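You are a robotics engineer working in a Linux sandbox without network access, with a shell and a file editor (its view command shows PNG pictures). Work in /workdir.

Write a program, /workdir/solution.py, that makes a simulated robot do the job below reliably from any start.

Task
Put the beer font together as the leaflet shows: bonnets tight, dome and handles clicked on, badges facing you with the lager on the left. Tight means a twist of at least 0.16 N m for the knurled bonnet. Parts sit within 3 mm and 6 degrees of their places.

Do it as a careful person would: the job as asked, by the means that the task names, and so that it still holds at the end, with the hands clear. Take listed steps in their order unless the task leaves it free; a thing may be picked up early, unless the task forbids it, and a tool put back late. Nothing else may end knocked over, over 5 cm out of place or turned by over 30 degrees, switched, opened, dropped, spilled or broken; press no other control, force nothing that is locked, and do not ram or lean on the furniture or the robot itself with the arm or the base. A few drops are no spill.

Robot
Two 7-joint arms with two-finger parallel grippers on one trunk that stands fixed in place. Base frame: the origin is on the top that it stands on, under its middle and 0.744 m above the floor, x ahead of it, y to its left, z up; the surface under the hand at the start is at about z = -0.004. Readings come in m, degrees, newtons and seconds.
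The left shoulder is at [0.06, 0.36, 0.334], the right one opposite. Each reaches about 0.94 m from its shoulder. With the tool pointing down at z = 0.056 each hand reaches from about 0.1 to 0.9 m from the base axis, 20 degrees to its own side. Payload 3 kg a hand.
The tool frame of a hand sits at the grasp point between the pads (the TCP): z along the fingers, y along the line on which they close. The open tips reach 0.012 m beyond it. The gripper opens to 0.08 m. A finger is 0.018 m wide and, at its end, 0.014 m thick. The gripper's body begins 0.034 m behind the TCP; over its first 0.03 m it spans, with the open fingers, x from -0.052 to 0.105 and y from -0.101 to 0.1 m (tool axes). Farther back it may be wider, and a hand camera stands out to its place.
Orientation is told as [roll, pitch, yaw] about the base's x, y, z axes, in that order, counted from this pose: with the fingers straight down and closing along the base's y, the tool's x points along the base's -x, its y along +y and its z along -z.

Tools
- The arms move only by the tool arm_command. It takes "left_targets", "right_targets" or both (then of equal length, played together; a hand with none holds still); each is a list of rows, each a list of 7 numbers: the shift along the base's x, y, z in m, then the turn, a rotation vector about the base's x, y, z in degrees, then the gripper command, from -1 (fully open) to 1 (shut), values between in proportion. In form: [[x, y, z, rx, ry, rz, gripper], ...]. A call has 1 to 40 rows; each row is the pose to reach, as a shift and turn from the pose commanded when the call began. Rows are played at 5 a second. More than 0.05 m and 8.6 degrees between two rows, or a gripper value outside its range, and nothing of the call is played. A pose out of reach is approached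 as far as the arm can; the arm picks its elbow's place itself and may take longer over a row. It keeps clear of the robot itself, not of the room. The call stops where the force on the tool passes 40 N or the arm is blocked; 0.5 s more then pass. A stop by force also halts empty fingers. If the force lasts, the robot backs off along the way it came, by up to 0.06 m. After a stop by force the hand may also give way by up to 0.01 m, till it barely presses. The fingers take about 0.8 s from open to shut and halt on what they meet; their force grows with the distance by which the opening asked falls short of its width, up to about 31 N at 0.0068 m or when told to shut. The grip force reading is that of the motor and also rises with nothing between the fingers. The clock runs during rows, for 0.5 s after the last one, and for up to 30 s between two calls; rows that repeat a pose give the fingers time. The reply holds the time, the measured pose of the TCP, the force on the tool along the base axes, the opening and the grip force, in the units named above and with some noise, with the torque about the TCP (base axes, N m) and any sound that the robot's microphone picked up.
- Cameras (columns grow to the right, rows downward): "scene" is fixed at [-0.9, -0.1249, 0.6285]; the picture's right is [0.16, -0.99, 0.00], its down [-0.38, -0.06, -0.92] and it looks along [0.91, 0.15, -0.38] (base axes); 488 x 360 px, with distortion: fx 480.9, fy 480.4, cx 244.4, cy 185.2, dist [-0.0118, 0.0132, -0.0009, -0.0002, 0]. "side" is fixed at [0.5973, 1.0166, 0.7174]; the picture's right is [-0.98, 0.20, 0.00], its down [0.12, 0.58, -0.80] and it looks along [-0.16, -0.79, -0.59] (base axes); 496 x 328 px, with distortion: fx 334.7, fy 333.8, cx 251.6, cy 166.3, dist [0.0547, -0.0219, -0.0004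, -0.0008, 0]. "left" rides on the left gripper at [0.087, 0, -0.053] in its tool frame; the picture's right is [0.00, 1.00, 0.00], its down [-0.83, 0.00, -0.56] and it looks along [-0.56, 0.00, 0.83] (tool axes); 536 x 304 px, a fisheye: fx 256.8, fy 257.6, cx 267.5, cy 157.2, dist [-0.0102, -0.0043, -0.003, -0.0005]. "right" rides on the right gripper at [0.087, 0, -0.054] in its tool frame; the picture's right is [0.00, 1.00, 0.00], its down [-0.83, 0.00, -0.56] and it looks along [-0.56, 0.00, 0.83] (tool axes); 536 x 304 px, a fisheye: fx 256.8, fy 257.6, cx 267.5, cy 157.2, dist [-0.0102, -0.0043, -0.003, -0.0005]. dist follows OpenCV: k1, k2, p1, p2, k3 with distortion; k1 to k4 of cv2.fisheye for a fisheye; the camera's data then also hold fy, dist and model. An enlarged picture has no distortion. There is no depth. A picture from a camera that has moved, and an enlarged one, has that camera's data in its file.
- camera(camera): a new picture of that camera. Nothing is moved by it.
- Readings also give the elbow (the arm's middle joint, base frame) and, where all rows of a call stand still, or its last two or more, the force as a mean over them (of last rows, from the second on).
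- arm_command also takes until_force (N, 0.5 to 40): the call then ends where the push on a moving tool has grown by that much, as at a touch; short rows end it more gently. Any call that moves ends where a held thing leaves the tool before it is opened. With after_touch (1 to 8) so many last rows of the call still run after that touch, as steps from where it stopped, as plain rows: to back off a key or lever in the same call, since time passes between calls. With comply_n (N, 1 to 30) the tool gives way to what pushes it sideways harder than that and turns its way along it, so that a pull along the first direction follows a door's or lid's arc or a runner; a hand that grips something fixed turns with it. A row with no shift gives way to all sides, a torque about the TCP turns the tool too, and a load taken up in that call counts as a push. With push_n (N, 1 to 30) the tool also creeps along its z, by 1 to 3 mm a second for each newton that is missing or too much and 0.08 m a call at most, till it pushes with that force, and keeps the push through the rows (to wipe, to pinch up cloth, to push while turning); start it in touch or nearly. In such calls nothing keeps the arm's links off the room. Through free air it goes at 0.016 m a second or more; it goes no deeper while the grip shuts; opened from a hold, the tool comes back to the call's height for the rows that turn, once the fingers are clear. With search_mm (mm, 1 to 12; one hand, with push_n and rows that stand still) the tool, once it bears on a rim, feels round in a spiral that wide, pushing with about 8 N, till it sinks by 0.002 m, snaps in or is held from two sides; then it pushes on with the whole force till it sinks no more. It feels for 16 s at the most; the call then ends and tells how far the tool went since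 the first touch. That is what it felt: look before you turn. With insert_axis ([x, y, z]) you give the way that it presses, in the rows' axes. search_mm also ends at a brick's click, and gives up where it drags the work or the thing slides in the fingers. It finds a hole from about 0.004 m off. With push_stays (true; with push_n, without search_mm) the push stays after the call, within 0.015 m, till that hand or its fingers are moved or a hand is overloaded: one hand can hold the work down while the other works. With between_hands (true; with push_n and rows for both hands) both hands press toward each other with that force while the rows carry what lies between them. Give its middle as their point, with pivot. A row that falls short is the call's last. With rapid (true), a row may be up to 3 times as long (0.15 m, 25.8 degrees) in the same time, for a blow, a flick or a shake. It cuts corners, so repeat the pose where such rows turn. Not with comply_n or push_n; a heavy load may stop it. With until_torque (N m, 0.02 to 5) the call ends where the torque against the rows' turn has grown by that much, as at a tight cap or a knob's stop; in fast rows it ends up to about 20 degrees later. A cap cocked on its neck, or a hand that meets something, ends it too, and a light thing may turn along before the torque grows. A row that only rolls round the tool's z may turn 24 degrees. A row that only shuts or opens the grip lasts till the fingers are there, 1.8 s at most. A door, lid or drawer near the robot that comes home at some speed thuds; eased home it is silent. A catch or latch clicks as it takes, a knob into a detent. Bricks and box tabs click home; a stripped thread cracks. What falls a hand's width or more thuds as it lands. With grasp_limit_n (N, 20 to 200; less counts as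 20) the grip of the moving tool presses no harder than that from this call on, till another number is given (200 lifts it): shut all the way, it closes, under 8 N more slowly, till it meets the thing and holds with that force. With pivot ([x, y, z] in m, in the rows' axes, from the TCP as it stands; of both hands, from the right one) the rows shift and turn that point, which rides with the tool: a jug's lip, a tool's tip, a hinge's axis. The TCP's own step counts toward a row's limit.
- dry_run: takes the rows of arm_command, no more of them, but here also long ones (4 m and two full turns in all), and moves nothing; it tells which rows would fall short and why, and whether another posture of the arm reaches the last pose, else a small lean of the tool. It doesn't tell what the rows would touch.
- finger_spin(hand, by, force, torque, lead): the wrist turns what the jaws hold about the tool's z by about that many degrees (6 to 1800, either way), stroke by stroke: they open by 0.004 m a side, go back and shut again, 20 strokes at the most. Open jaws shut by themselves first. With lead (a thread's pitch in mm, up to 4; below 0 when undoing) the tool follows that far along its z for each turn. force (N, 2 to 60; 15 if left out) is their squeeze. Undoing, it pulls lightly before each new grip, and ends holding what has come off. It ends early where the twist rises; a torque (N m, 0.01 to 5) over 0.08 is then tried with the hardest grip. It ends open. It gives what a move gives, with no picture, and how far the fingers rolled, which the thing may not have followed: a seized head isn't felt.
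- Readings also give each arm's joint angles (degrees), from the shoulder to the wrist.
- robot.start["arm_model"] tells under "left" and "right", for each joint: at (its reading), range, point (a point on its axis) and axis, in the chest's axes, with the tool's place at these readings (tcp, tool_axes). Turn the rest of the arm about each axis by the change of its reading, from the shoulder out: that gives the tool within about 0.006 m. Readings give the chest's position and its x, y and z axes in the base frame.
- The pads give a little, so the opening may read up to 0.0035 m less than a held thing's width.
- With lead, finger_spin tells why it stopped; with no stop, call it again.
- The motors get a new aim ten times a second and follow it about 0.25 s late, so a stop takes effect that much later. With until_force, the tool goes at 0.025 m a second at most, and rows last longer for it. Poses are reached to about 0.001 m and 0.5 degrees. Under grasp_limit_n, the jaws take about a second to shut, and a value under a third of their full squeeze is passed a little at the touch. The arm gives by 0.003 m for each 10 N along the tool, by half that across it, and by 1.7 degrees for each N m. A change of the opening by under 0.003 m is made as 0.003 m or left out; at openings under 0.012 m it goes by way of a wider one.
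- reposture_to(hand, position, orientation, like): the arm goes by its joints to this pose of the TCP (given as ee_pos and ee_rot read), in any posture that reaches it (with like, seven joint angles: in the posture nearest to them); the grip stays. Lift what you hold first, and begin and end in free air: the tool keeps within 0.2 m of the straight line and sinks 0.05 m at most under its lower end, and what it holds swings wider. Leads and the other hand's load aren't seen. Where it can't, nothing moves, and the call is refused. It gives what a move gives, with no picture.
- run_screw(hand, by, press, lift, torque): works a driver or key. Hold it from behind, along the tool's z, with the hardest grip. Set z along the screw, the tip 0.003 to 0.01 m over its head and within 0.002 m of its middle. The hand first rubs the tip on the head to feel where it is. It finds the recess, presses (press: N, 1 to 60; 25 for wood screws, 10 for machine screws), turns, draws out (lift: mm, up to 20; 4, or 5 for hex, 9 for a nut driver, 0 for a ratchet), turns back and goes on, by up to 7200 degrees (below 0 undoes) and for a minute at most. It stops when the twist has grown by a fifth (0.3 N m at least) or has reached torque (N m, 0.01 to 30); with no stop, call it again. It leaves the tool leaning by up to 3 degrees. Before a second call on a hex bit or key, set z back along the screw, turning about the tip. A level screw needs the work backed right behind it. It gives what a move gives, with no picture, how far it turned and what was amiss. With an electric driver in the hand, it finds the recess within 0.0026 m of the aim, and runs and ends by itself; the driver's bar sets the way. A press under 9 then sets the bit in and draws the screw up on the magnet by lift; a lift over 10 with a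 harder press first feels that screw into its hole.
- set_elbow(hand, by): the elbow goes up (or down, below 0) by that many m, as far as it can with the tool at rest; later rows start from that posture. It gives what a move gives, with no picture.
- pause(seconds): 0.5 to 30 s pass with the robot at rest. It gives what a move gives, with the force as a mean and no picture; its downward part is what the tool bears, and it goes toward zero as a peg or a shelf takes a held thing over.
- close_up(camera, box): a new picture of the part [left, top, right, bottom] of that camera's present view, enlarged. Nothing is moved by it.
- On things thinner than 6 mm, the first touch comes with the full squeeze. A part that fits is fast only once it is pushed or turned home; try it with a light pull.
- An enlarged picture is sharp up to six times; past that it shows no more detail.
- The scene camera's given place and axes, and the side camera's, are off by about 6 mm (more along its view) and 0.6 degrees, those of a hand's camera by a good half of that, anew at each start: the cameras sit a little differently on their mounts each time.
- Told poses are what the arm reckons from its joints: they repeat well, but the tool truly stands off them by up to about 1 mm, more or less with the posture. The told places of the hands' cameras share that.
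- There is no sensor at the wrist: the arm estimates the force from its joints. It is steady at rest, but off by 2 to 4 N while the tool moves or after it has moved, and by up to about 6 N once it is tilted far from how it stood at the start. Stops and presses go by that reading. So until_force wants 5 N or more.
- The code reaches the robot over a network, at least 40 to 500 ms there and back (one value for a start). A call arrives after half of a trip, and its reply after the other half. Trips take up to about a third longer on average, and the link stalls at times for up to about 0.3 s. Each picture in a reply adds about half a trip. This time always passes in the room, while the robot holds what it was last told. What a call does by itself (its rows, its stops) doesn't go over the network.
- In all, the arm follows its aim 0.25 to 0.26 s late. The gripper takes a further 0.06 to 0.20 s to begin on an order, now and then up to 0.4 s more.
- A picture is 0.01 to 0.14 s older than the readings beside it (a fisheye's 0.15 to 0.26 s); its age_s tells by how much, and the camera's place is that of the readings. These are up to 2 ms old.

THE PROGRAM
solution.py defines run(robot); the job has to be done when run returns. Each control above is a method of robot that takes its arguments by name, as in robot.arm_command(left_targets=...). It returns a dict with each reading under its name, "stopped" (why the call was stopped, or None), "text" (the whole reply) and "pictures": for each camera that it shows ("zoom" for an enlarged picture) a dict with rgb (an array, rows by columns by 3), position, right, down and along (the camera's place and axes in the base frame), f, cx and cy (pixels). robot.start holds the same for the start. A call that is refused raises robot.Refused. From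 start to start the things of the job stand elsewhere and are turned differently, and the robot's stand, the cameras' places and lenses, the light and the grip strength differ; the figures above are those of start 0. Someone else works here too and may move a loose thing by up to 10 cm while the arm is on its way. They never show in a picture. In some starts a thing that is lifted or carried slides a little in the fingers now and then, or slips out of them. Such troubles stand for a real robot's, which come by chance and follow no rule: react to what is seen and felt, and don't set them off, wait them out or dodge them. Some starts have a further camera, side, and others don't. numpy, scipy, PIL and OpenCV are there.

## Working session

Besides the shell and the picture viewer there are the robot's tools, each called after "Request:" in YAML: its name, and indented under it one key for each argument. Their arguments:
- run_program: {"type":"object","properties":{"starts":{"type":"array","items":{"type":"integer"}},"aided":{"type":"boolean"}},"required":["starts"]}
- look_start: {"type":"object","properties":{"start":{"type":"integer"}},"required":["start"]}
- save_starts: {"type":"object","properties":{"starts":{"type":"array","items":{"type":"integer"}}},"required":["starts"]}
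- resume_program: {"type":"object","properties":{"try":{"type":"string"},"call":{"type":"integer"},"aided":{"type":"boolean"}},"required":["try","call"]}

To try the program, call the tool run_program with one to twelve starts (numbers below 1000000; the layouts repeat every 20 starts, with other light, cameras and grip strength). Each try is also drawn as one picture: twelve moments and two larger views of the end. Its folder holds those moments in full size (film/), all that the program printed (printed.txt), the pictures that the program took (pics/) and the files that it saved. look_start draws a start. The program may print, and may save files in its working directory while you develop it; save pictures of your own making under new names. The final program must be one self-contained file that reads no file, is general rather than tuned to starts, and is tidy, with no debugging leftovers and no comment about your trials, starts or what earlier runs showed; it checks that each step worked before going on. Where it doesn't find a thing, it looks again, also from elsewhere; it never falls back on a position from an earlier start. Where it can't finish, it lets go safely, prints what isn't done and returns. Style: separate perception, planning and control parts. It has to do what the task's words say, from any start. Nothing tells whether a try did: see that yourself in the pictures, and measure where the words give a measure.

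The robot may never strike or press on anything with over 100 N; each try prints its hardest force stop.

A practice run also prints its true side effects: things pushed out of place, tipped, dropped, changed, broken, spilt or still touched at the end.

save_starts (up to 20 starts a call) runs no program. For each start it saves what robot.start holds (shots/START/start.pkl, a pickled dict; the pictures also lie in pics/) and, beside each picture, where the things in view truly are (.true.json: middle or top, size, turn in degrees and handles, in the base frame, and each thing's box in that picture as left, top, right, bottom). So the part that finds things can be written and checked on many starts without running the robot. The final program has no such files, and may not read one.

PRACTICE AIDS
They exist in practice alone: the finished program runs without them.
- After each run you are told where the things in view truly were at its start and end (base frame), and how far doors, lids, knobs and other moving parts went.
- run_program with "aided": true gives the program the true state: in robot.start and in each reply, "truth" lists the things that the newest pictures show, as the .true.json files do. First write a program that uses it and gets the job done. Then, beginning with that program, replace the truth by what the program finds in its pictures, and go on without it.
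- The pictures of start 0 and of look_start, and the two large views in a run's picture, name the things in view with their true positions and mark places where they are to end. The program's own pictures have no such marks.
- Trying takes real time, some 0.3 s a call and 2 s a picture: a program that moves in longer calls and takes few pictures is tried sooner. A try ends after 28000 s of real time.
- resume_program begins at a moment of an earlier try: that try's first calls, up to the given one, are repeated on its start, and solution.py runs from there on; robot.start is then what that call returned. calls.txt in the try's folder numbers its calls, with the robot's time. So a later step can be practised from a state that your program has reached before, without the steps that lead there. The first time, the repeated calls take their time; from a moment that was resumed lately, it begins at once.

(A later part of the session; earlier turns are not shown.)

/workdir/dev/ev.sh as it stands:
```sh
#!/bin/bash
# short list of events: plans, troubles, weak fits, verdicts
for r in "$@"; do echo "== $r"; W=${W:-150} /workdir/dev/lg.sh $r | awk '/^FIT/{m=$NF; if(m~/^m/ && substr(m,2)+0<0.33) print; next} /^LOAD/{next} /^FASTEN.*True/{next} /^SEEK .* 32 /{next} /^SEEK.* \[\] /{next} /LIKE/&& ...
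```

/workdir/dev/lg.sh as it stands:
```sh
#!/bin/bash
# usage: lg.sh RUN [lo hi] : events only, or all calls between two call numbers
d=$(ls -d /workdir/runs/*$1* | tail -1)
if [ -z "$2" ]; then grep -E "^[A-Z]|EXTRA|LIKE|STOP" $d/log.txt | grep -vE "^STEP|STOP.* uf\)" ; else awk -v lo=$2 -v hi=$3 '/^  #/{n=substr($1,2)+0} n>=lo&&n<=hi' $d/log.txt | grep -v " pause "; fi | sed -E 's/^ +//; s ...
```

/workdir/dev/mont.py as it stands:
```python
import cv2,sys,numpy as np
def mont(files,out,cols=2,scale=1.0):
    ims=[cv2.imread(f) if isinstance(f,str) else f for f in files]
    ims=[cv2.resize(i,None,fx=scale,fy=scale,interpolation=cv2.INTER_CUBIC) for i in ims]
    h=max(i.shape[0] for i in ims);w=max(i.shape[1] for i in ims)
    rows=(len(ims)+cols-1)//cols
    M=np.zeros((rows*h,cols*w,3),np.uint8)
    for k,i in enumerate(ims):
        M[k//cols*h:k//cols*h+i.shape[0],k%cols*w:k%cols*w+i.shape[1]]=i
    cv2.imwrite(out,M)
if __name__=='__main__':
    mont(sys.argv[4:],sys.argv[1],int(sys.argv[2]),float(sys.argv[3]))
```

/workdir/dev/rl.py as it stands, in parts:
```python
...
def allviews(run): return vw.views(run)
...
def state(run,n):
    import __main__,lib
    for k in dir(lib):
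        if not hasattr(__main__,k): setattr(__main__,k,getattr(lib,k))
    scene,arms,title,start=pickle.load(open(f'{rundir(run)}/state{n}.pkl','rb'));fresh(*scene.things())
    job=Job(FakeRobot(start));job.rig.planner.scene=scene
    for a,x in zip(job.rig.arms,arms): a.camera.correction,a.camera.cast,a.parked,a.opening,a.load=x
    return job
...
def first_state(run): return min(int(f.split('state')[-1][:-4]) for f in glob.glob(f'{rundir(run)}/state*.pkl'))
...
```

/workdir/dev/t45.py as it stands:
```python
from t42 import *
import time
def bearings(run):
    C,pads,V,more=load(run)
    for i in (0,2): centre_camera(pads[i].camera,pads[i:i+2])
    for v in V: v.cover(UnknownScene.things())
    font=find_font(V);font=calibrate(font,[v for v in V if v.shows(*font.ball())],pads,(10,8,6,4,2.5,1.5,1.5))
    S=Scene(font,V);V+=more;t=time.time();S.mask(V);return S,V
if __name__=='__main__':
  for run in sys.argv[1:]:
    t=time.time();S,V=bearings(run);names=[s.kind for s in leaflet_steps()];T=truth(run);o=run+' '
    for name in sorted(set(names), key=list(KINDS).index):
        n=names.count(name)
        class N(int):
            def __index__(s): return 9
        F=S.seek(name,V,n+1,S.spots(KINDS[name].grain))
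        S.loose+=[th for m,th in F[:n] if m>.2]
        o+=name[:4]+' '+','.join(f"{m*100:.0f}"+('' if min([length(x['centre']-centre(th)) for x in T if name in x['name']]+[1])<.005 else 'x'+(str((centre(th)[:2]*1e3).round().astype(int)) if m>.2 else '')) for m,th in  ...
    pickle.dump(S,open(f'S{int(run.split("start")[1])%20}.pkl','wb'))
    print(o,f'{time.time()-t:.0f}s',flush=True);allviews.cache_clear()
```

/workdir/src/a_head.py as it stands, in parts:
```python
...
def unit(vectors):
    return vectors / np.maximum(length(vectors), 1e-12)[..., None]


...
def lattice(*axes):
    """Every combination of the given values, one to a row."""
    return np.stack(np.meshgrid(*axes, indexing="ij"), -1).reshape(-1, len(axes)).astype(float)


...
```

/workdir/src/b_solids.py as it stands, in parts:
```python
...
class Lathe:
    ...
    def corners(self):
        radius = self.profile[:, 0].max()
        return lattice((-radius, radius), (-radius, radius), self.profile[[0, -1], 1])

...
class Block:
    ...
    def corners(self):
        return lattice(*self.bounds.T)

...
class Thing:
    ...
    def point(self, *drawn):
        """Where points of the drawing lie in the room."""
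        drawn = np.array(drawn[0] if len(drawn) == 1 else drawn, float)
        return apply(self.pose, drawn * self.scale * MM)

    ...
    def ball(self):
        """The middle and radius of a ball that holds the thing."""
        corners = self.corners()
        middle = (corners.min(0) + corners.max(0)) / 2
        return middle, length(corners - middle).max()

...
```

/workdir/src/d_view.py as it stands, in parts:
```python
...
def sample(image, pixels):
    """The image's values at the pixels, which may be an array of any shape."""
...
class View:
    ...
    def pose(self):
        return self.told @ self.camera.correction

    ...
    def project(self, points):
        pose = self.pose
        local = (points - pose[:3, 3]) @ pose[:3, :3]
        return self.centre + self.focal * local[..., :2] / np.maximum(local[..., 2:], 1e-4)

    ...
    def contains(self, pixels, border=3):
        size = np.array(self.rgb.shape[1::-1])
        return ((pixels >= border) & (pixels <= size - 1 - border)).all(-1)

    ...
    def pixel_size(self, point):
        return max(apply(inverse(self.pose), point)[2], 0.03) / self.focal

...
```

View /workdir/runs/034_start20/film.png

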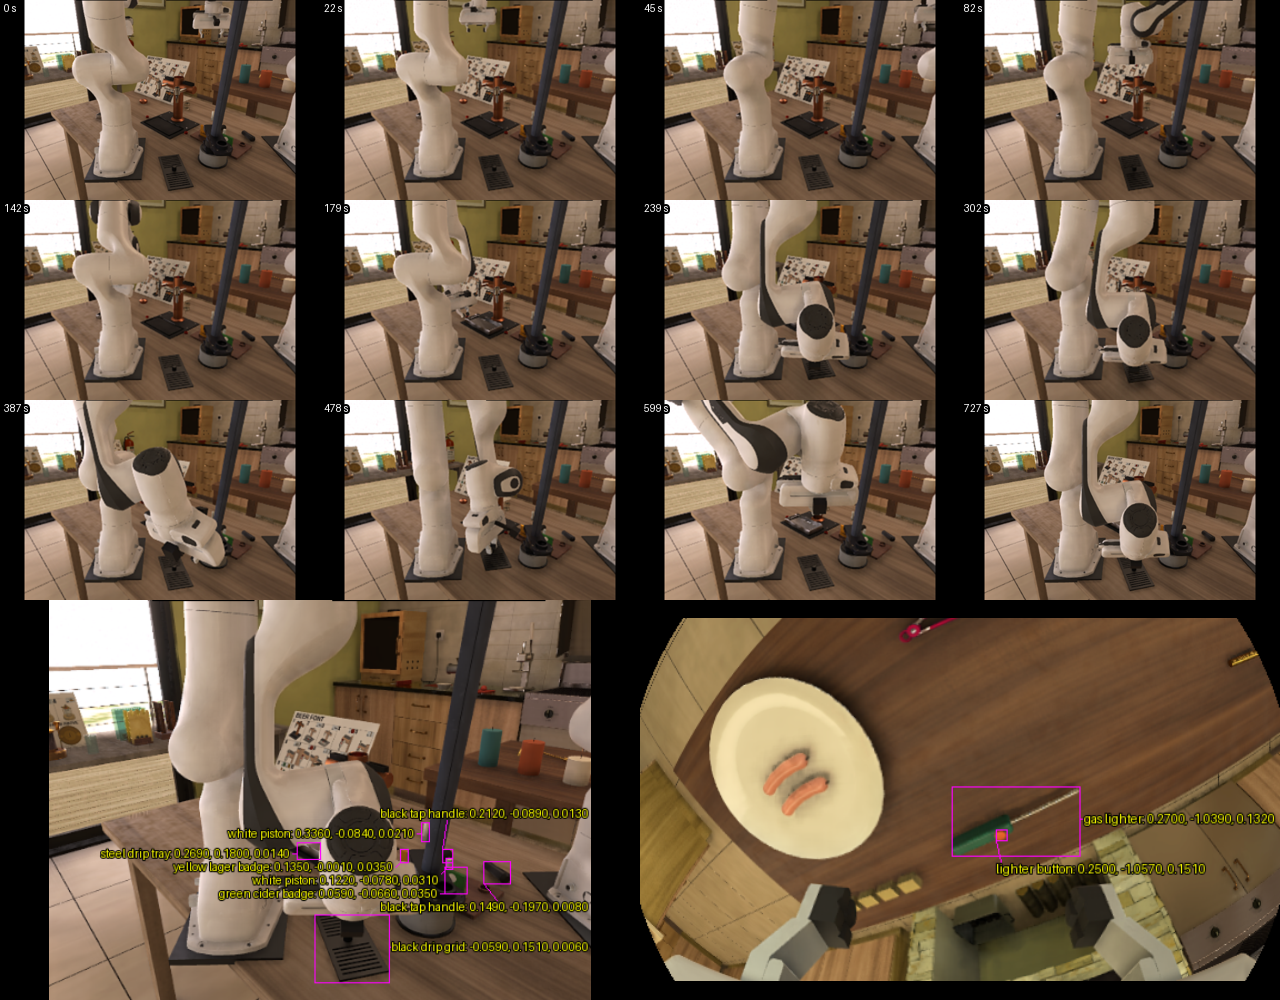

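```bash
cd /workdir/dev; F='^ENTER.*True\|^SEEN.*True'; ./ev.sh 034_start24 | grep -v "$F" | sed -n '/CHOOSE.*lager/,$p' | head -40; cat ../src/g_kin.py ../src/h_space.py
```

```text
CHOOSE @440 lager badge (left,tilt,0,0.0,0.32,0.021) 0s
#457 repos l [442.0,-40.8,333.2] F [0.2,0.0,1.0] w 0.0 23.4 [50,1,-3,117,-3,62,-47] LIKE [50. -21. -9. 144. -4. 57. -52.]  STOP ft hand): the held thi
SETBACK stopped (left hand): the held thing left the tool; the commanded pose is now the measured one
SETBACK the lager badge has slipped out of the fingers
SEEK lager badge 8 [(0.79,[418.0,-44.0,-2.0],0.09)] 5s
SHIFT lager badge inf None
CHOOSE @473 lager badge None 0s
SETBACK the lager badge is out of reach where it seems to be
SEEK lager badge 8 [(0.6,[418.0,-44.0,-1.0],0.06)] 6s
SHIFT lager badge inf None
CHOOSE @485 lager badge None 0s
SETBACK the lager badge is out of reach where it seems to be
SEEK lager badge 8 [(0.46,[418.0,-44.0,-1.0],0.06)] 5s
SHIFT lager badge inf None
CHOOSE @497 lager badge None 0s
SETBACK the lager badge is out of reach where it seems to be
SEEK lager badge 8 [(0.34,[418.0,-44.0,-0.0],0.06)] 5s
SHIFT lager badge inf None
CHOOSE @509 lager badge None 0s
SETBACK the lager badge is out of reach where it seems to be
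SEEK lager badge 8 [(0.26,[418.0,-44.0,-1.0],0.06)] 5s
SEEK lager badge 24 [(0.18,[419.0,-44.0,-2.0],0.06)] 10s
SEEK lager badge 8 [(0.26,[419.0,-44.0,-1.0],0.07)] 3s
SHIFT lager badge inf None
CHOOSE @575 lager badge None 0s
SETBACK the lager badge is out of reach where it seems to be
SEEK lager badge 8 [(0.19,[418.0,-44.0,-2.0],0.05)] 5s
SEEK lager badge 24 [(0.15,[419.0,-44.0,-2.0],0.07)] 9s
SEEK lager badge 8 [(0.18,[418.0,-44.0,-2.0],0.06)] 3s
SEEK lager badge 8 [(0.16,[418.0,-44.0,-5.0],-0.1)] 2s
SEEK lager badge 8 [(0.04,[410.0,-87.0,13.0],1.0)] 1s
SEEK lager badge 8 [(0.02,[402.0,-92.0,13.0],1.0)] 0s
SEEK lager badge 8 [(0.17,[418.0,-44.0,0.0],0.09)] 2s
SEEK lager badge 24 [(0.17,[419.0,-44.0,-2.0],0.07)] 8s
SEEK lager badge 8 [(0.11,[393.0,-23.0,23.0],1.0)] 2s
SEEK lager badge 8 [(0.24,[434.0,-31.0,16.0],1.0)] 3s
CHOOSE @877 lager badge (right,tilt,-30,1.2,0.38,0.021) 0s
FIT54 inspect lager badge [-0.82 -2.61 -2.65] [2.62 -1.06 3.79] s1.000 g-0.07>0.12 m0.10
SETBACK the lager badge is not where it was
SEEK lager badge 8 [(0.19,[418.0,-44.0,-1.0],0.09)] 5s

# ======================================================================================
# Planning
# ======================================================================================

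# For each link: offset along x, offset along z and twist, and balls (x, y, z, radius) that hold it.
LINKS = [
    ((0, 0, 0), [(0, -75, 0, 57), (0, -30, 0, 60), (0, -25, -60, 58), (0, 0, -120, 60)]),
    ((0, 0, -90), [(0, 0, 30, 60), (0, 0, 75, 57), (0, -60, 25, 58), (0, -120, 0, 60),
                   (0, -170, 0, 58)]),
    ((0, 316, 90), [(0, 0, -100, 58), (20, 10, -55, 55), (82, 60, 0, 54), (82, 20, 0, 54)]),
    ((82.5, 0, 90), [(0, 0, 20, 54), (0, 0, 60, 54), (-82, 100, 0, 58), (-60, 55, 10, 55)]),
    ((-82.5, 384, -90), [(0, 0, -220, 58), (0, 35, -175, 50), (0, 70, -125, 36), (0, 85, -70, 36),
                         (0, 82, 0, 50), (0, 35, 0, 52)]),
    ((0, 0, 90), [(0, 0, 5, 52), (45, 5, 0, 52), (88, 35, 0, 50), (88, -10, 0, 50)]),
    ((88, 0, 90), [(0, 0, 70, 48)]),
]
JOINT_SIGNS = np.array([1, 1, 1, -1, 1, -1, 1])
JOINT_ZEROS = np.array([0, 0, 0, 0, 0, 180, 45])
JOINT_LEVERS = np.array([0.6, 0.6, 0.5, 0.5, 0.3, 0.3, 0.15])
FLANGE_TO_TOOL = shift(0, 0, 0.207) @ turn("z", 135)
PARKED = np.array([-80.0, -12, 0, 112, 0, 80, 0])


class Kinematics:
    """Postures of one arm, many at a time. The left arm is the mirror image of the right one."""

    def __init__(self, side, start):
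        model = start["arm_model"][side]
        self.limits = np.array(model["range"], float).T + [[3], [-3]]
        self.shoulder = np.add(start["chest position"], model["point"][0])
        self.mirror = np.diag([1.0, -SIDES[side], 1, 1])
        self.base = shift(self.shoulder) @ self.mirror
        self.offsets = [turn("x", twist) @ shift(x * MM, 0, z * MM) for (x, z, twist), _ in LINKS]
        self.link_balls = [np.array(balls) * MM for _, balls in LINKS]
        self.radii = np.concatenate(self.link_balls)[:, 3]
        self.ball_link = np.repeat(np.arange(7), [len(balls) for balls in self.link_balls])

    def frames(self, postures):
        """The pose of each link and, last, that of the tool."""
        angles = np.radians(np.atleast_2d(postures) * JOINT_SIGNS + JOINT_ZEROS)
        frames, spin = [self.base], np.tile(np.eye(4), (len(angles), 1, 1))
        for offset, angle in zip(self.offsets, angles.T):
            spin[:, 0, 0] = spin[:, 1, 1] = np.cos(angle)
            spin[:, 1, 0], spin[:, 0, 1] = np.sin(angle), -np.sin(angle)
            frames.append(frames[-1] @ offset @ spin)
        return np.stack([*frames[1:], frames[-1] @ FLANGE_TO_TOOL @ self.mirror], 1)

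    def tool(self, postures):
        return self.frames(postures)[:, -1]

    def balls(self, frames):
        return np.concatenate([carried(frames[:, link], balls[:, :3])
                               for link, balls in enumerate(self.link_balls)], 1)

    def apart(self, one, other):
        """How far any part of the arm above the shoulder is from itself in two postures."""
        balls = self.balls(self.frames([one, other]))[:, self.ball_link >= 2]
        return length(balls[0] - balls[1]).max()

    def solve(self, poses, seeds, rounds=30):
        """The postures near the seeds that reach the poses, and which of them truly do."""
        postures, solved = np.clip(seeds, *self.limits), np.zeros(len(poses), bool)
        for _ in range(rounds):
            busy = np.flatnonzero(~solved)
            if not len(busy):
                break
            frames = self.frames(postures[busy])
            tool, goal = frames[:, -1], poses[busy]
            spin = Rotation.from_matrix(goal[:, :3, :3] @ tool[:, :3, :3].swapaxes(1, 2))
            error = np.hstack([goal[:, :3, 3] - tool[:, :3, 3], 0.25 * spin.as_rotvec()])
            axes = frames[:, :7, :3, 2] * (JOINT_SIGNS * self.mirror[1, 1])[:, None]
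            levers = tool[:, None, :3, 3] - frames[:, :7, :3, 3]
            effect = np.concatenate([np.cross(axes, levers), 0.25 * axes], 2)
            damping = (1e-5 + 0.1 * (error ** 2).sum(1))[:, None, None] * np.eye(6)
            for _ in range(2):
                pull = np.linalg.solve(effect.swapaxes(1, 2) @ effect + damping, error[..., None])
                wanted = postures[busy] + np.degrees(effect @ pull)[..., 0]
                allowed = np.clip(wanted, *self.limits)
                effect[(allowed != wanted) & (allowed == postures[busy])] = 0
            postures[busy] = allowed
            solved[busy] = length(error) < 3e-4
        return postures, solved

    def seeds(self, poses, lean):
        """Postures that point at the poses, the elbow leaning aside by about that angle."""
        local = np.linalg.inv(self.base) @ poses
        wrist = local[:, :3, 3] - 0.2 * local[:, :3, 2]
        postures = np.tile([-lean, 25 if lean else 0, lean, 135, -lean / 2, 55, 0], (len(poses), 1))
        postures[:, 0] += np.degrees(np.arctan2(wrist[:, 1], wrist[:, 0]))
        rest = self.tool(postures)[:, :3, :3].swapaxes(1, 2) @ poses[:, :3, :3]
        roll = np.degrees(np.arctan2(rest[:, 1, 0] - rest[:, 0, 1], rest[:, 0, 0] + rest[:, 1, 1]))
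        middle = self.limits[:, 6].mean()
        postures[:, 6] = middle + wrapped(roll - middle)
        return postures

    def slack(self, postures):
        """How far the joint nearest to its end is from it."""
        return np.minimum(postures - self.limits[0], self.limits[1] - postures).min(-1)


def carried(poses, points):
    """The points as carried by each of the poses."""
    return points @ poses[:, :3, :3].swapaxes(1, 2) + poses[:, None, :3, 3]


class Balls:
    """An obstacle made of balls."""

    def __init__(self, middles, radii):
        self.middles, self.radii = middles, radii

    def corners(self):
        return np.vstack([self.middles - self.radii[:, None], self.middles + self.radii[:, None]])

    def distance(self, points):
        return (cdist(points, self.middles) - self.radii).min(1)


def finger_points(opening, spacing):
    return Thing("fingers", finger_shape(opening), np.eye(4)).surface(spacing)


def body_points(spacing):
    return Thing("hand", HAND_BODY, np.eye(4)).surface(spacing)


class Space:
    """What one arm must keep clear of, with its fingers so far open and perhaps with a load."""

    AMPLE = 0.04
    FROM_ITSELF = 0.012

    def __init__(self, kinematics, obstacles, table, opening, load=None):
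        self.kinematics, self.table = kinematics, table
        self.obstacles = [(o, o.corners().min(0), o.corners().max(0)) for o in obstacles]
        self.pieces = [np.vstack([finger_points(opening, 0.015), body_points(0.03)]),
                       *([load.surface(0.03)] if load else [])]
        self.hand = np.vstack(self.pieces)

    def gap(self, points, radii=0.0, table=True):
        """The least gap of each row of balls to the obstacles and the table, up to AMPLE."""
        radii = np.broadcast_to(radii, points.shape[1])
        gaps = np.minimum((points[..., 2] - radii).min(1) - self.table, self.AMPLE)
        if not table:
            gaps[gaps > 0.001] = self.AMPLE
        reach = radii.max() + self.AMPLE
        lows, highs = points.min(1) - reach, points.max(1) + reach
        for obstacle, low, high in self.obstacles:
            rows = np.flatnonzero(((lows < high) & (highs > low)).all(1))
            near = points[rows]
            row, column = np.nonzero(((near > low - reach) & (near < high + reach)).all(2))
            if len(row):
                depth = obstacle.distance(near[row, column]) - radii[column]
                np.minimum.at(gaps, rows[row], depth)
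        return gaps

    def tool_gap(self, poses):
        return self.gap(carried(poses, self.hand))

    def tightness(self, ways, points, least, weight, table=True):
        """Grows as points of the tool come near obstacles on each way; inf under the least gap."""
        gaps = np.full(len(ways), self.AMPLE)
        for poses in ways.swapaxes(0, 1):
            rows = np.flatnonzero(gaps > least)
            gaps[rows] = np.minimum(gaps[rows], self.gap(carried(poses[rows], points), 0, table))
        return np.where(gaps > least, weight / np.maximum(gaps, least) - weight / self.AMPLE, np.inf)

    def arm_gap(self, postures):
        kinematics = self.kinematics
        frames = kinematics.frames(postures)
        balls, radii, link = kinematics.balls(frames), kinematics.radii, kinematics.ball_link
        gaps = self.gap(balls[:, link >= 2], radii[link >= 2] + 0.004)
        outer = np.concatenate([balls[:, link >= 4], carried(frames[:, -1], self.hand)], 1)
        room = np.concatenate([radii[link >= 4], np.zeros(len(self.hand))]) + self.FROM_ITSELF
        for index in np.flatnonzero(link < 2):
            apart = length(outer - balls[:, index, None]) - room - radii[index]
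            gaps = np.minimum(gaps, apart.min(1))
        return gaps

    def all_gaps(self, postures):
        """The gaps of the arm, the hand and any load, in a row each."""
        tools = self.kinematics.tool(postures)
        return np.array([self.arm_gap(postures),
                         *(self.gap(carried(tools, piece)) for piece in self.pieces)])

    def reach(self, ways, thorough=False):
        """The best first posture for each way of tool poses, and its cost (inf if there is none).

        Postures are sought from the usual ones and, to be thorough, from wild guesses as well.
        """
        best, costs = np.zeros((len(ways), 7)), np.full(len(ways), np.inf)
        for leans, good_enough in [((0,), 0), ((35, -35, 75, -75), 0.3), (None, 1.2)][:2 + thorough]:
            rows = np.flatnonzero(costs > good_enough)
            if not len(rows):
                break
            angles = leans or CHANCE.uniform(-140, 140, np.clip(4000 // len(rows), 8, 80))
            seeds = np.vstack([self.kinematics.seeds(ways[rows, 0], lean) for lean in angles])
            if leans is None:
                seeds += CHANCE.normal(0, (15, 40, 15, 15, 70, 30, 70), seeds.shape)
            rows = np.tile(rows, len(angles))
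            for row, posture, cost in zip(rows, *self.follow(ways[rows], seeds)):
                if cost < costs[row]:
                    best[row], costs[row] = posture, cost
        return best, costs

    def follow(self, ways, seeds):
        """For each way, the first posture near its seed and the worst awkwardness from there on."""
        postures, costs = np.array([seeds] * ways.shape[1]), np.zeros(len(ways))
        for index, poses in enumerate(ways.swapaxes(0, 1)):
            rows = np.flatnonzero(np.isfinite(costs))
            before = postures[max(index - 1, 0), rows]
            found, good = self.kinematics.solve(poses[rows], before, 10 if index else 30)
            if index:
                good &= np.abs(found - before).max(1) < 28
            postures[index, rows], costs[rows[~good]] = found, np.inf
            if good.any():
                costs[rows[good]] = np.maximum(costs[rows[good]], self.awkwardness(found[good]))
        return postures[0], costs

    def awkwardness(self, postures):
        """Grows near obstacles and the joints' ends, and with an odd elbow or a straight wrist."""
        gap = self.arm_gap(postures)
        elbow = self.kinematics.frames(postures)[:, 3, 2, 3]
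        cost = (1.5 * (1 - gap / self.AMPLE) ** 2
                + np.clip(1 - self.kinematics.slack(postures) / 12, 0, 1) ** 2
                + 3 * np.maximum(0.55 - elbow, 0) + (postures[:, 2] / 150) ** 2
                + np.clip((postures[:, 0] - 110) / 35, 0, 2) ** 2
                + np.clip((57 - postures[:, 3]) / 30, 0, 2) ** 2
                + np.clip((postures[:, 3] - 140) / 35, 0, 1) ** 2
                + np.clip((20 - postures[:, 5]) / 35, 0, 2) ** 2)
        return np.where(gap > 0, cost, np.inf)

    def least_gaps(self, postures):
        """The gaps to keep close by these postures: a little less than they have, if that is little."""
        gaps = self.all_gaps(postures)
        return np.minimum(gaps - np.clip(np.abs(gaps) / 2, 0.0005, 0.002), 0.008)

    def passable(self, start, goal, clear):
        """Whether the joints can move straight between two postures, through clear ones only."""
        postures = np.linspace(start, goal, int(length((goal - start) * JOINT_LEVERS) / 0.8) + 3)
        track = self.kinematics.tool(postures)[:, :3, 3]
        return (track[:, 2].min() > track[[0, -1], 2].min() - 0.035
                and length(track - np.linspace(track[0], track[-1], len(track))).max() < 0.16
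                and clear(postures[1::6]).all() and clear(postures).all())

    def route(self, start, goal, avoid=()):
        """Postures that lead from start to goal in straight moves of the joints, or None.

        The gaps that it keeps grow from either end.
        """
        kinematics = self.kinematics
        ends = np.array([start, goal])
        end_points, end_gaps = kinematics.tool(ends)[:, :3, 3], self.least_gaps(ends)[:, None]

        def clear(postures):
            growth = 0.12 * cdist(kinematics.tool(postures)[:, :3, 3], end_points)
            return (self.all_gaps(postures) > np.minimum((end_gaps + growth).min(2), 0.025)).all(0)

        def passable(a, b):
            return (all(np.abs(np.concatenate([a, b]) - move).max() > 3 for move in avoid)
                    and self.passable(a, b, clear))

        if passable(start, goal):
            return [goal]
        nodes, known = ends, {(0, 1): False}
        for spread in (0, 12, 25, 40):
            extra = self.raised(np.linspace(start, goal, 5))
            if spread:
                extra = np.vstack([nodes, extra])
                extra = extra[CHANCE.integers(len(extra), size=90)]
                extra = np.clip(extra + CHANCE.normal(0, spread, extra.shape), *kinematics.limits)
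            nodes = np.vstack([nodes, extra[clear(extra)]])
            weights = cdist(nodes * JOINT_LEVERS, nodes * JOINT_LEVERS) + 8
            for _ in range(150):
                for (i, j), good in known.items():
                    if not good:
                        weights[i, j] = weights[j, i] = np.inf
                before = dijkstra(weights, indices=1, return_predecessors=True)[1]
                if before[0] < 0:
                    break
                chain = [0]
                while chain[-1] != 1:
                    chain.append(before[chain[-1]])
                for pair in zip(chain, chain[1:]):
                    if pair not in known:
                        known[pair] = passable(*nodes[list(pair)])
                    if not known[pair]:
                        break
                else:
                    return list(nodes[chain[1:]])
        return None

    def detour(self, start, goal):
        """A route that threads its way out of one narrow place and into another, or None."""
        way_in = self.way_out(goal)
        way_out = way_in and self.way_out(start)
        between = way_out and self.route(way_out[-1], way_in[-1])
        return between and way_out[1:] + between + way_in[-2::-1]

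    def way_out(self, start):
        """Postures that lead from the start up into open air, or None.

        It gropes in small steps from the places that it has reached, the highest and least tried
        ones first.
        """
        least = self.least_gaps(start[None])

        def clear(postures):
            return (self.all_gaps(postures) > least).all(0)

        paths, priority = {(): [start]}, {(): 0.0}
        for _ in range(150):
            cells = (sorted(priority, key=priority.get, reverse=True)[:8] * 64)[:64]
            origins = np.array([paths[cell][-1] for cell in cells])
            steps = CHANCE.normal(0, 0.7, origins.shape) * CHANCE.uniform(0.3, 1, (64, 1))
            ends = np.clip(origins + steps / JOINT_LEVERS, *self.kinematics.limits)
            tools, gaps = self.kinematics.tool(ends), self.all_gaps(ends)
            free = (gaps > least).all(0) & clear((origins + ends) / 2)
            for origin, end, tool, gap, good in zip(cells, ends, tools, gaps.min(0), free):
                priority[origin] -= 0.004
                cell = (*np.round(tool[:3, 3] / 0.03), *np.round(2 * tool[:3, 1]), round(gap / 0.01))
                if good and cell not in paths:
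                    paths[cell], priority[cell] = paths[origin] + [end], tool[2, 3] + 4 * gap
                    if tool[2, 3] > self.table + 0.34 and gap > 0.03:
                        return self.straightened(paths[cell], clear)
        return None

    def straightened(self, path, clear):
        """A path without those postures that straight moves can leave out."""
        kept = [0]
        while kept[-1] < len(path) - 1:
            onward = range(min(kept[-1] + 12, len(path) - 1), kept[-1] + 1, -1)
            kept.append(next((index for index in onward
                              if self.passable(path[kept[-1]], path[index], clear)), kept[-1] + 1))
        return [path[index] for index in kept]

    def raised(self, postures):
        """The postures, and others like them with the tool higher or farther from the shoulder."""
        kinematics, found = self.kinematics, [postures[1:-1]]
        tools = kinematics.tool(postures)
        outward = unit((tools[:, :3, 3] - kinematics.shoulder) * [1, 1, 0])
        for rise, out in ((0.06, 0), (0.14, 0), (0.25, 0), (0.36, 0), (0.05, 0.08), (0.3, 0.1),
                          (0.05, -0.08), (0.3, -0.08)):
            poses = tools.copy()
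            poses[:, :3, 3] += outward * out
            poses[:, 2, 3] = np.minimum(poses[:, 2, 3] + rise, 0.5)
            solutions, good = kinematics.solve(poses, postures)
            found.append(solutions[good])
        return np.vstack(found)
```

```bash
cd /workdir/runs; for d in */; do n=$(grep -c "^STEP" $d/log.txt 2>/dev/null); e=$(grep -E "has slipped|left the tool" $d/log.txt 2>/dev/null | grep -v "^SETBACK stopped" | sed -E 's/ F .*//; s/t[0-9]+\/[0-9]+ //; s/like=\[[^]]*\]//; s/ has slipped.*//; s/SETBACK the//' | tr -d '\n' | cut -c1-220); [ -n "$e" ] && echo "$d steps=$n $e"; [ -z "$e" ] && [ "${n:-0}" -ge 12 ] && echo -n "[$d ok] "; done
```

```text
017_start2/ steps=8   #195 arm_c l 3x[0.0, 0.0, 0.0] [152.7, -50.8, 10.5]  #196 arm_c l 4x[1.3, 0.5, 35.0] [153.2, -50.0, 27.7] seal  #227 arm_c l 3x[0.0, 0.0, 0.0] [249.6, -137.6, 9.8]  #406 arm_c r 5x[0.4, -1.0, 40.3] [378.8, -465.2, 121.
018_start11/ steps=6   #145 arm_c r 5x[0.0, 0.0, 0.0] [238.2, 217.8, 10.1] seal  #400 arm_c l 5x[0.0, 0.0, 0.0] [554.7, 20.5, 11.2]
018_start12/ steps=3   #270 arm_c r 5x[0.0, 0.0, 0.0] [350.3, 235.2, 8.0] seal  #527 arm_c r 5x[0.0, 0.0, 0.0] [322.5, 190.0, 7.7] seal seal  #721 arm_c l 5x[0.0, 0.0, 0.0] [261.5, -264.3, 11.2] seal  #744 repos r  [339.1, -412.1, 130.3]
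021_start12/ steps=0   #23 repos l  [285.9, 220.2, 166.2]
023_start12/ steps=1   #24 repos r  [287.4, 238.8, 138.5] tray
026_start14/ steps=2   #584 arm_c r 5x[-25.8, 2.4, 30.5] [220.3, 100.1, 107.2] grid
[029_start16/ ok] 029_start17/ steps=6   #487 arm_c l 5x[2.1, 0.5, 39.9] [116.0, -85.8, 87.1] seal
029_start18/ steps=13   #724 arm_c r 4x[1.3, -1.4, 40.0] [533.5, -188.0, 83.2] handle
[030_start17/ ok] [030_start19/ ok] [030_start21/ ok] 033_start20/ steps=1   #303 repos l  [498.7, 381.8, 83.8] tray
033_start24/ steps=1   #227 arm_c r 4x[-0.1, -0.1, 40.0] [187.2, 164.8, 84.5] tray
034_start20/ steps=2   #289 arm_c l 4x[-0.1, 0.1, 35.0] [-62.1, 151.4, 50.4] grid
[034_start22/ ok] [034_start23/ ok] 034_start24/ steps=10   #457 repos l  [442.0, -40.8, 333.2] lager badge
```

```bash
cd /workdir/dev; ./lg.sh 034_start24 440 473 | cut -c1-150 | head -30; cat vw.py rl.py; python vw.py 034_start24 4 330 445 448 454 462 463 464 465 469
```

```text
#441 l 3x[0.0,0.0,0.0] [375.6,28.8,297.4] F [0.6,1.6,0.6] w 21.4 0.0  
#442 repos l [337.7,-140.2,241.8] F [0.1,0.8,1.2] w 21.4 0.1 [54,10,7,119,-2,51,-16]  
#443 repos l [304.4,-187.8,130.5] F [-0.1,0.1,2.5] w 21.4 0.1 [62,25,4,116,-2,39,-28]  
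#446 l 6x[-0.2,0.4,-50.3] uf=12 [304.6,-187.2,79.5] F [0.2,0.1,2.0] w 21.4 0.0  
FIT52 inspect lager badge [-1.14 0.01 -0.1] [-0.36 0.4 -0.38] s1.000 g0.48>0.67 m0.58
#449 l 1x[-0.5,-1.5,0.1] [303.6,-188.6,79.7] F [0.3,0.0,2.2] w 21.4 0.0  
#450 l 8x[0.0,0.4,-36.0] uf=7 [303.5,-188.0,44.0] F [0.3,0.0,2.0] w 21.4 0.0  
#451 l 3x[0.0,0.0,0.0] grasp_limit_n=200 [303.5,-188.0,44.1] F [0.3,-0.2,1.8] w 7.4 31.8  
#452 l 4x[-0.2,-0.2,35.0] [303.6,-188.5,79.1] F [0.0,1.0,0.8] w 7.4 32.1  
#453 l 4x[-0.0,-0.4,40.0] [303.2,-188.5,118.8] F [-0.4,0.0,0.4] w 7.4 31.8  
FIT53 check_load lager badge [0.01 0.32 -0.85] [0.03 -0. -0.1] s0.997 g0.36>0.73 m0.69
LOAD T[-0.6 0.9 0.4] tilt 0/1
#456 repos l [441.7,-39.8,332.9] F [0.1,-0.5,0.6] w 7.4 32.2 [50,1,-3,118,-3,62,-47]  
#457 repos l [442.0,-40.8,333.2] F [0.2,0.0,1.0] w 0.0 23.4 [50,1,-3,117,-3,62,-47] LIKE [50. -21. -9. 144. -4. 57. -52.]  STOP ft hand): the held thi
SETBACK stopped (left hand): the held thing left the tool; the commanded pose is now the measured one
SETBACK the lager badge has slipped out of the fingers
#460 repos l [426.1,-99.4,191.5] F [0.1,0.4,2.0] w 0.0 23.7 [7,30,51,110,-32,63,-156]  
#461 repos l [443.1,-124.4,231.0] F [-0.5,1.0,1.2] w 0.0 23.0 [-7,40,69,107,-42,63,-192]  
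#467 repos l [490.3,-57.9,180.6] F [-0.7,0.7,2.0] w 0.0 23.4 [30,23,16,110,-10,55,-153]  
#468 repos l [526.9,-40.6,231.2] F [0.0,0.8,0.4] w 0.0 23.3 [42,18,-1,111,1,52,-140]  
SEEK lager badge 8 [(0.79,[418.0,-44.0,-2.0],0.09)] 5s
SHIFT lager badge inf None
CHOOSE @473 lager badge None 0s
SETBACK the lager badge is out of reach where it seems to be
import sys,glob,pickle,cv2,numpy as np
from mont import mont
def views(run):
    import lib,__main__
    for k in dir(lib):
        if not hasattr(__main__,k): setattr(__main__,k,getattr(lib,k))
    D={};f=open(sorted(glob.glob(f'/workdir/runs/*{run}*/views.pkl'))[-1],'rb')
    while True:
        try: n,j,p=pickle.load(f)
        except EOFError: return D
        D[n]=dict(p,jpg=j)
if __name__=='__main__':
    run,cols,size,*ns=sys.argv[1:];D=views(run);size=int(size);ims=[];d=sorted(glob.glob(f'/workdir/runs/*{run}*'))[-1]
    for a in ns:
        if a[0]=='f': L=[(a,cv2.imread(f'{d}/{a}.jpg'))];L=[(a,x) for x in np.array_split(L[0][1],max(1,round(L[0][1].shape[1]/L[0][1].shape[0])),1)]
        else:
            lo,hi=(a.split('-')*2)[:2];L=[(n,cv2.imdecode(D[n]['jpg'],1)[::-1,::-1,::-1]) for n in D if int(lo)<=n<=int(hi)]
        for n,im in L:
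            k=size/max(im.shape[:2]);im=cv2.resize(im,None,fx=k,fy=k,interpolation=cv2.INTER_AREA);cv2.putText(im,str(n),(3,14),0,.5,(255,0,255),1);ims.append(im)
    mont(ims,'/workdir/v/a.png',int(cols))
"loads views and scenes saved by a run"
from lib import *
import vw,functools
@functools.lru_cache(None)
def allviews(run): return vw.views(run)
def rundir(run): return sorted(glob.glob(f'/workdir/runs/{run}*'))[-1]
def mk(run,p):
    c=Cam();c.correction=p['corr'];c.cast=p['cast'];v=unpack(dict(p,jpg=allviews(run)[p['n']]['jpg']),c);v.hand=p['more'];v.n=p['n'];return v
def fresh(*things):
    for t in things:
        if t.kind in KINDS: t.solids=KINDS[t.kind].solids
        if t.kind=='font': t.solids=font_shape()
        if t.kind=='stand': t.solids=stand_shape()
        if t.kind=='rack': t.solids=rack_shape()
def seekdata(run,name):
    allviews(run);P,S=pickle.load(open(f'{rundir(run)}/{name}.pkl','rb'));fresh(*S.things());V=[mk(run,p) for p in P];S.mask(V);return V,S
def fits(run):
    allviews(run);f=open(f'{rundir(run)}/fits.pkl','rb')
    while True:
        try: k,who,g,th,P,oth=pickle.load(f)
        except EOFError: return
        fresh(g,th,*oth);yield k,who,g,th,P,oth
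def colours(v,pts):
    px=v.project(pts);r,g,b=((5.0+sample(v.smooth,px))/v.camera.cast).T
    return np.stack([np.log(r/g),np.log(g/b),np.maximum(r,g)/v.light],1)[v.seen(px)>.9]
class FakeRobot:
    def __init__(s,start): s.start=start
def state(run,n):
    import __main__,lib
    for k in dir(lib):
        if not hasattr(__main__,k): setattr(__main__,k,getattr(lib,k))
    scene,arms,title,start=pickle.load(open(f'{rundir(run)}/state{n}.pkl','rb'));fresh(*scene.things())
    job=Job(FakeRobot(start));job.rig.planner.scene=scene
    for a,x in zip(job.rig.arms,arms): a.camera.correction,a.camera.cast,a.parked,a.opening,a.load=x
    return job
def zoom(v,th,p,r,size=330,others=()):
    m=th.point(*p);c=v.project(m);k=size/(2*r/v.pixel_size(m));M=np.array([[k,0,size/2-k*c[0]],[0,k,size/2-k*c[1]]])
    im=cv2.warpAffine((255*(v.rgb[...,::-1]/255.)**0.8).astype(np.uint8),M,(size,size),flags=cv2.INTER_CUBIC)
    P,_=v.outline(th,r/10,others)
    for u,w in (v.project(P)-c)*k+size/2: cv2.circle(im,(int(u*16),int(w*16)),12,(0,255,0),-1,cv2.LINE_AA,4)
    return im[::-1,::-1]
def truth(run,n=60):
    "truth at the last call up to n, merged"
    T=None
    for l in open(f'{rundir(run)}/truth.txt'):
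        k,r=l.split(' ',1)
        if int(k)>n and T: break
        r=eval(r)
        if T is None or len(r)>=len(T)-3: T=r
    return T
def first_state(run): return min(int(f.split('state')[-1][:-4]) for f in glob.glob(f'{rundir(run)}/state*.pkl'))
@functools.lru_cache(None)
def truths(run):
    return [(int(l.split(' ',1)[0]),l.split(' ',1)[1]) for l in open(f'{rundir(run)}/truth.txt')]
def true_at(run,n,kind,near):
    for k,r in sorted(truths(run),key=lambda x:(abs(x[0]-n)))[:6]:
        c=[x for x in eval(r) if kind in x['name']]
        if c: return min(c,key=lambda x:length(x['centre']-near))
def centre(t): return t.point(t.drawn(t.corners()).min(0)/2+t.drawn(t.corners()).max(0)/2)
RUNS=sorted(f.split('/')[-2] for f in glob.glob('/workdir/runs/*/fits.pkl') if glob.glob(f.replace('fits.pkl','truth.txt')) and glob.glob(f.replace('fits.pkl','views.pkl')))
def cases(kind=None,who=None,runs=None):
    for run in runs or RUNS:
        try:
            for k,w,g,th,P,oth in fits(run):
                if (kind is None or g.kind in kind) and (who is None or w in who):
                    yield run,k,w,g,th,[mk(run,p) for p in P],oth,true_at(run,P[-1]['n'],g.kind,centre(th))
        except (KeyError,AttributeError,TypeError) as e: print('skip',run,repr(e))
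        allviews.cache_clear()
def at_truth(t,x):
    "upright thing moved to its true place"
    p=turn('z',x['yaw']+90*(t.kind in('tray','grid')));t=t.at(p);return t.at(shift(x['centre']-centre(t))@p)
```

View /workdir/v/a.png

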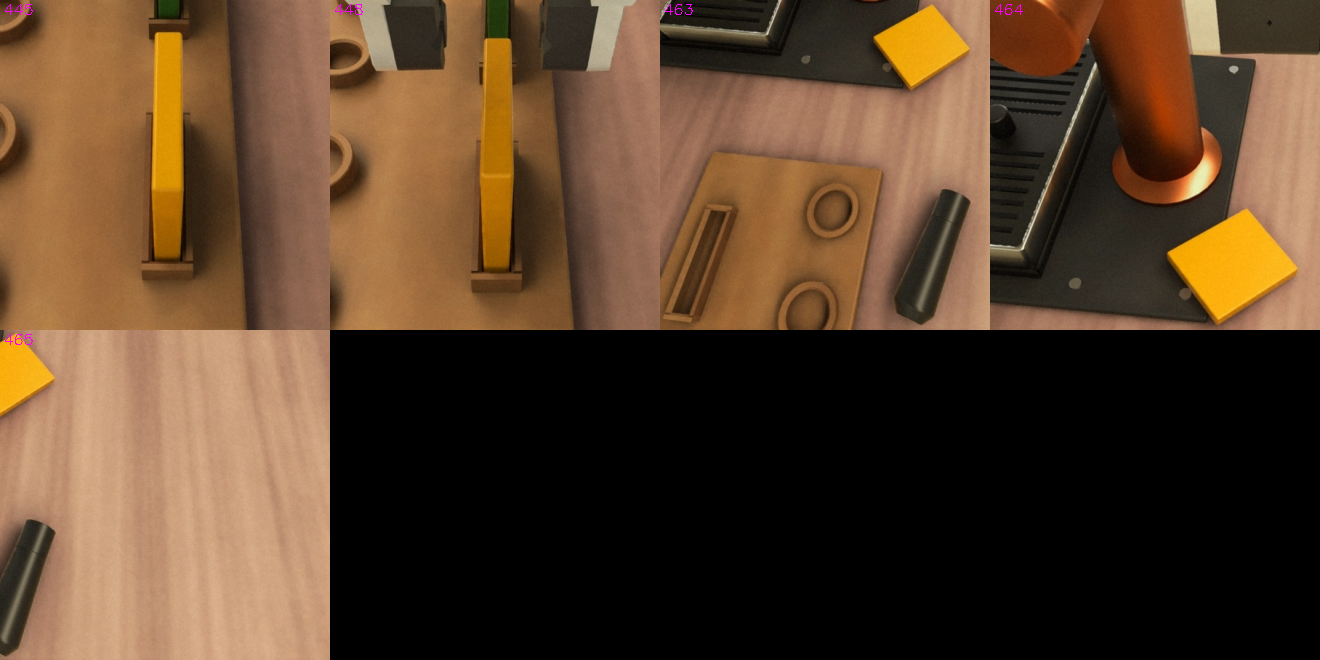

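```bash
cd /workdir/dev; export OMP_NUM_THREADS=1; cat > t50.py <<'E'
from t47 import *
ims=[]
for run in ('034_start24','034_start22','030_start19'):
    job=state(run,first_state(run));S=job.rig.scene;D=allviews(run)
    V=[mk(run,D[n]) for n in sorted(D)[4:]]
    for v in V: v.camera.correction=[a for a in job.rig.arms if a.side==v.side][0].camera.correction
    for b in S.loose:
        if 'badge' not in b.kind: continue
        m=b.ball()[0]
        W=sorted([v for v in V if v.contains(v.project(b.corners())).all() and v.n<420],key=lambda v:(unit(v.eye-m)@b.pose[:3,0])/v.pixel_size(m))[:3]
        for v in W:
            zs=np.arange(64,-6,-1/3);ys=np.arange(35,-35,-1/3)
            px=v.project(b.point(lattice([-4],ys,zs)));im=sample(v.rgb,px)
            ims.append(np.ascontiguousarray(im.reshape(len(ys),len(zs),3).transpose(1,0,2)[...,::-1]))
    allviews.cache_clear()
mont(ims,'../v/a.png',6)
E
python t50.py
```

```text
(no output)
```

View /workdir/v/a.png

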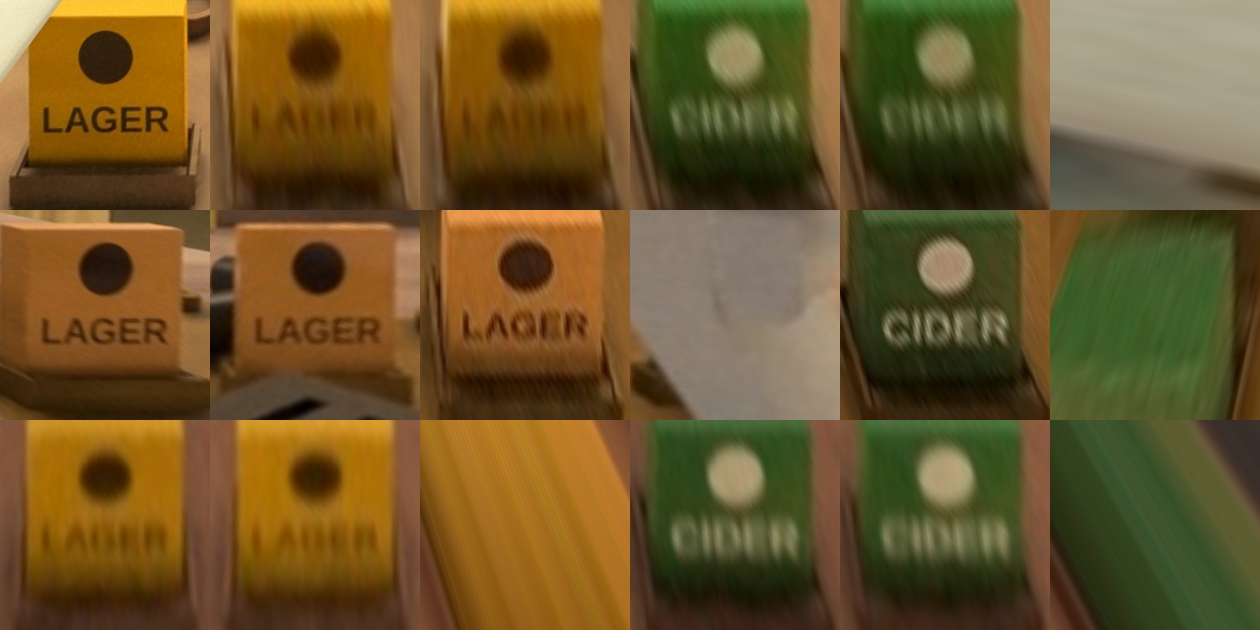

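```bash
cd /workdir/dev; export OMP_NUM_THREADS=1; ./lg.sh 034_start20 106 137 | cut -c1-150 | grep -v "^FIT\|^LOAD" | head -22;  ./lg.sh 034_start20 191 205 | grep repos; ./lg.sh 034_start20 320 331| cut -c1-150; ls ../runs/034_start20/*.pkl | tr '\n' ' ' | sed 's#../runs/034_start20/##g'; cat map.py | head -30
```

```text
#107 l 3x[0.0,0.0,0.0] [280.4,299.7,79.5] F [2.5,1.9,-1.4] w 30.1 0.1  
#108 repos l [202.8,320.3,379.4] F [1.5,0.9,-0.3] w 30.1 0.0 [-6,-54,-7,157,17,114,36]  
#109 repos l [-66.3,214.8,381.7] F [-0.4,0.6,-2.3] w 30.1 0.1 [111,-59,34,154,-5,101,-60]  
#110 repos l [-119.2,154.9,141.5] F [-1.9,0.2,-1.1] w 30.1 0.0 [106,-8,40,160,-22,60,-23]  
#111 repos l [-118.8,154.9,81.3] F [-0.9,0.5,-0.3] w 30.1 0.0 [108,7,35,158,-36,55,-10]  
#115 l 5x[31.4,-2.8,-38.5] uf=12 [-87.5,151.7,43.1] F [-1.1,0.3,-2.6] w 30.1 0.1  
#119 l 1x[0.5,0.4,0.5] [-87.5,152.0,43.6] F [-0.8,0.4,-2.2] w 30.1 0.1  
#120 l 8x[23.1,-2.1,-27.6] uf=7 [-64.4,149.7,15.9] F [-1.3,-0.3,-2.6] w 30.1 0.0  
#121 l 3x[0.0,0.0,0.0] grasp_limit_n=200 [-64.4,149.7,16.0] F [-1.3,0.0,-2.2] w 15.0 43.6  
#122 l 4x[-0.4,-0.0,35.0] [-63.7,150.3,50.6] F [-2.5,2.0,-2.9] w 15.0 43.7  
#123 l 4x[-25.6,2.3,30.6] [-90.5,152.5,81.5] F [-1.5,0.7,-2.1] w 15.0 44.6  
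SETBACK the left arm finds no way
#129 repos l [-63.9,149.8,86.1] F [-1.8,-0.4,-2.4] w 15.0 43.7 [103,0,33,165,-39,51,-14]  
#130 l 5x[-0.1,0.5,-40.4] uf=12 [-63.9,150.6,45.2] F [-0.9,1.2,-2.0] w 15.0 43.8  
#134 l 12x[0.0,0.0,-35.4] uf=7 [-63.9,150.4,16.1] F [0.4,0.4,0.4] w 15.0 44.4  STOP row 12 (left uf) 
#135 l 3x[0.0,0.0,0.0] [-63.9,150.4,16.0] F [0.6,0.2,-0.4] w 31.0 0.0  
#136 l 4x[-22.3,1.9,26.8] [-86.1,152.5,42.5] F [-0.1,2.0,-2.2] w 31.0 0.0  
#137 l 4x[0.0,0.0,40.0] [-85.8,153.0,82.4] F [-0.7,1.4,-3.4] w 31.0 0.1  
SHIFT grid 14.285651088141964 ('left',(1.6),([0.34,0.42,-0.]))
CHOOSE @137 drip grid ('left','tilt',40,1.6,1.19,0.03) 14s
#193 repos l [-201.1,129.8,166.3] F [1.7,1.2,-2.1] w 31.0 0.1 [114,-15,34,162,-26,39,-55]  
#194 repos l [-50.6,163.7,99.0] F [-0.2,2.2,-1.9] w 31.0 0.1 [80,-4,24,166,-148,-9,-52]  
#324 repos l [-62.6,151.2,85.6] F [-2.8,1.8,-1.9] w 15.0 43.8 [100,1,35,164,-37,52,-13]  
#325 l 5x[-0.2,0.2,-40.5] uf=12 [-63.0,151.0,44.2] F [-0.9,1.3,-1.3] w 15.0 43.3  
FIT34 check_load grid [0.02 -0.23 -0.09] [-0.11 0.06 -0.01] s1.002 g0.63>0.66 m0.57
LOAD T[0. -0.1 0.7] tilt 0/0
#329 l 12x[0.0,0.0,-34.9] uf=7 [-62.9,151.3,15.2] F [-1.6,0.3,-1.8] w 15.0 44.6  STOP row 12 (left hand): the force on the tool passed its limit at 40
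#330 l 3x[0.0,0.0,0.0] [-62.9,151.3,15.2] F [-1.2,0.8,-2.3] w 31.0 0.0  
#331 l 4x[-22.5,0.7,26.8] [-85.3,152.1,42.1] F [-0.6,1.5,-2.2] w 31.0 0.1  
fits.pkl scene106.pkl scene137.pkl scene164.pkl scene191.pkl scene220.pkl scene248.pkl scene275.pkl scene305.pkl scene332.pkl scene66.pkl seek305_grid.pkl seek66_bonn.pkl seek66_cide.pkl seek66_dome.pkl seek66_grid.pkl seek66_hand.pkl seek66_lage.pkl seek66_pist.pkl seek66_seal.pkl seek66_tray.pkl state106.pkl state66.pkl views.pkl from t11 import *
ims=[]
for s in map(int,sys.argv[1:]):
    S=scene(s);k=420;im=np.full((400,500,3),255,np.uint8)
    px=lambda P:np.stack([250-P[:,1]*k,310-P[:,0]*k],1).astype(np.int32)
    for t in S.things():
        if t.kind=='beyond':continue
        for so in t.solids:
            cv2.polylines(im,[cv2.convexHull(px(t.point(apply(so.pose,so.surface(8)))))],True,(0,0,200) if t in S.loose else (120,120,120),1)
        if t in S.loose: cv2.putText(im,t.kind[:2],tuple(px(t.ball()[0][None])[0]+5),0,.35,(200,0,0),1)
    cv2.putText(im,str(s),(5,15),0,.6,(0,0,0),1);ims.append(im)
mont(ims,'../v/a.png',3)
```

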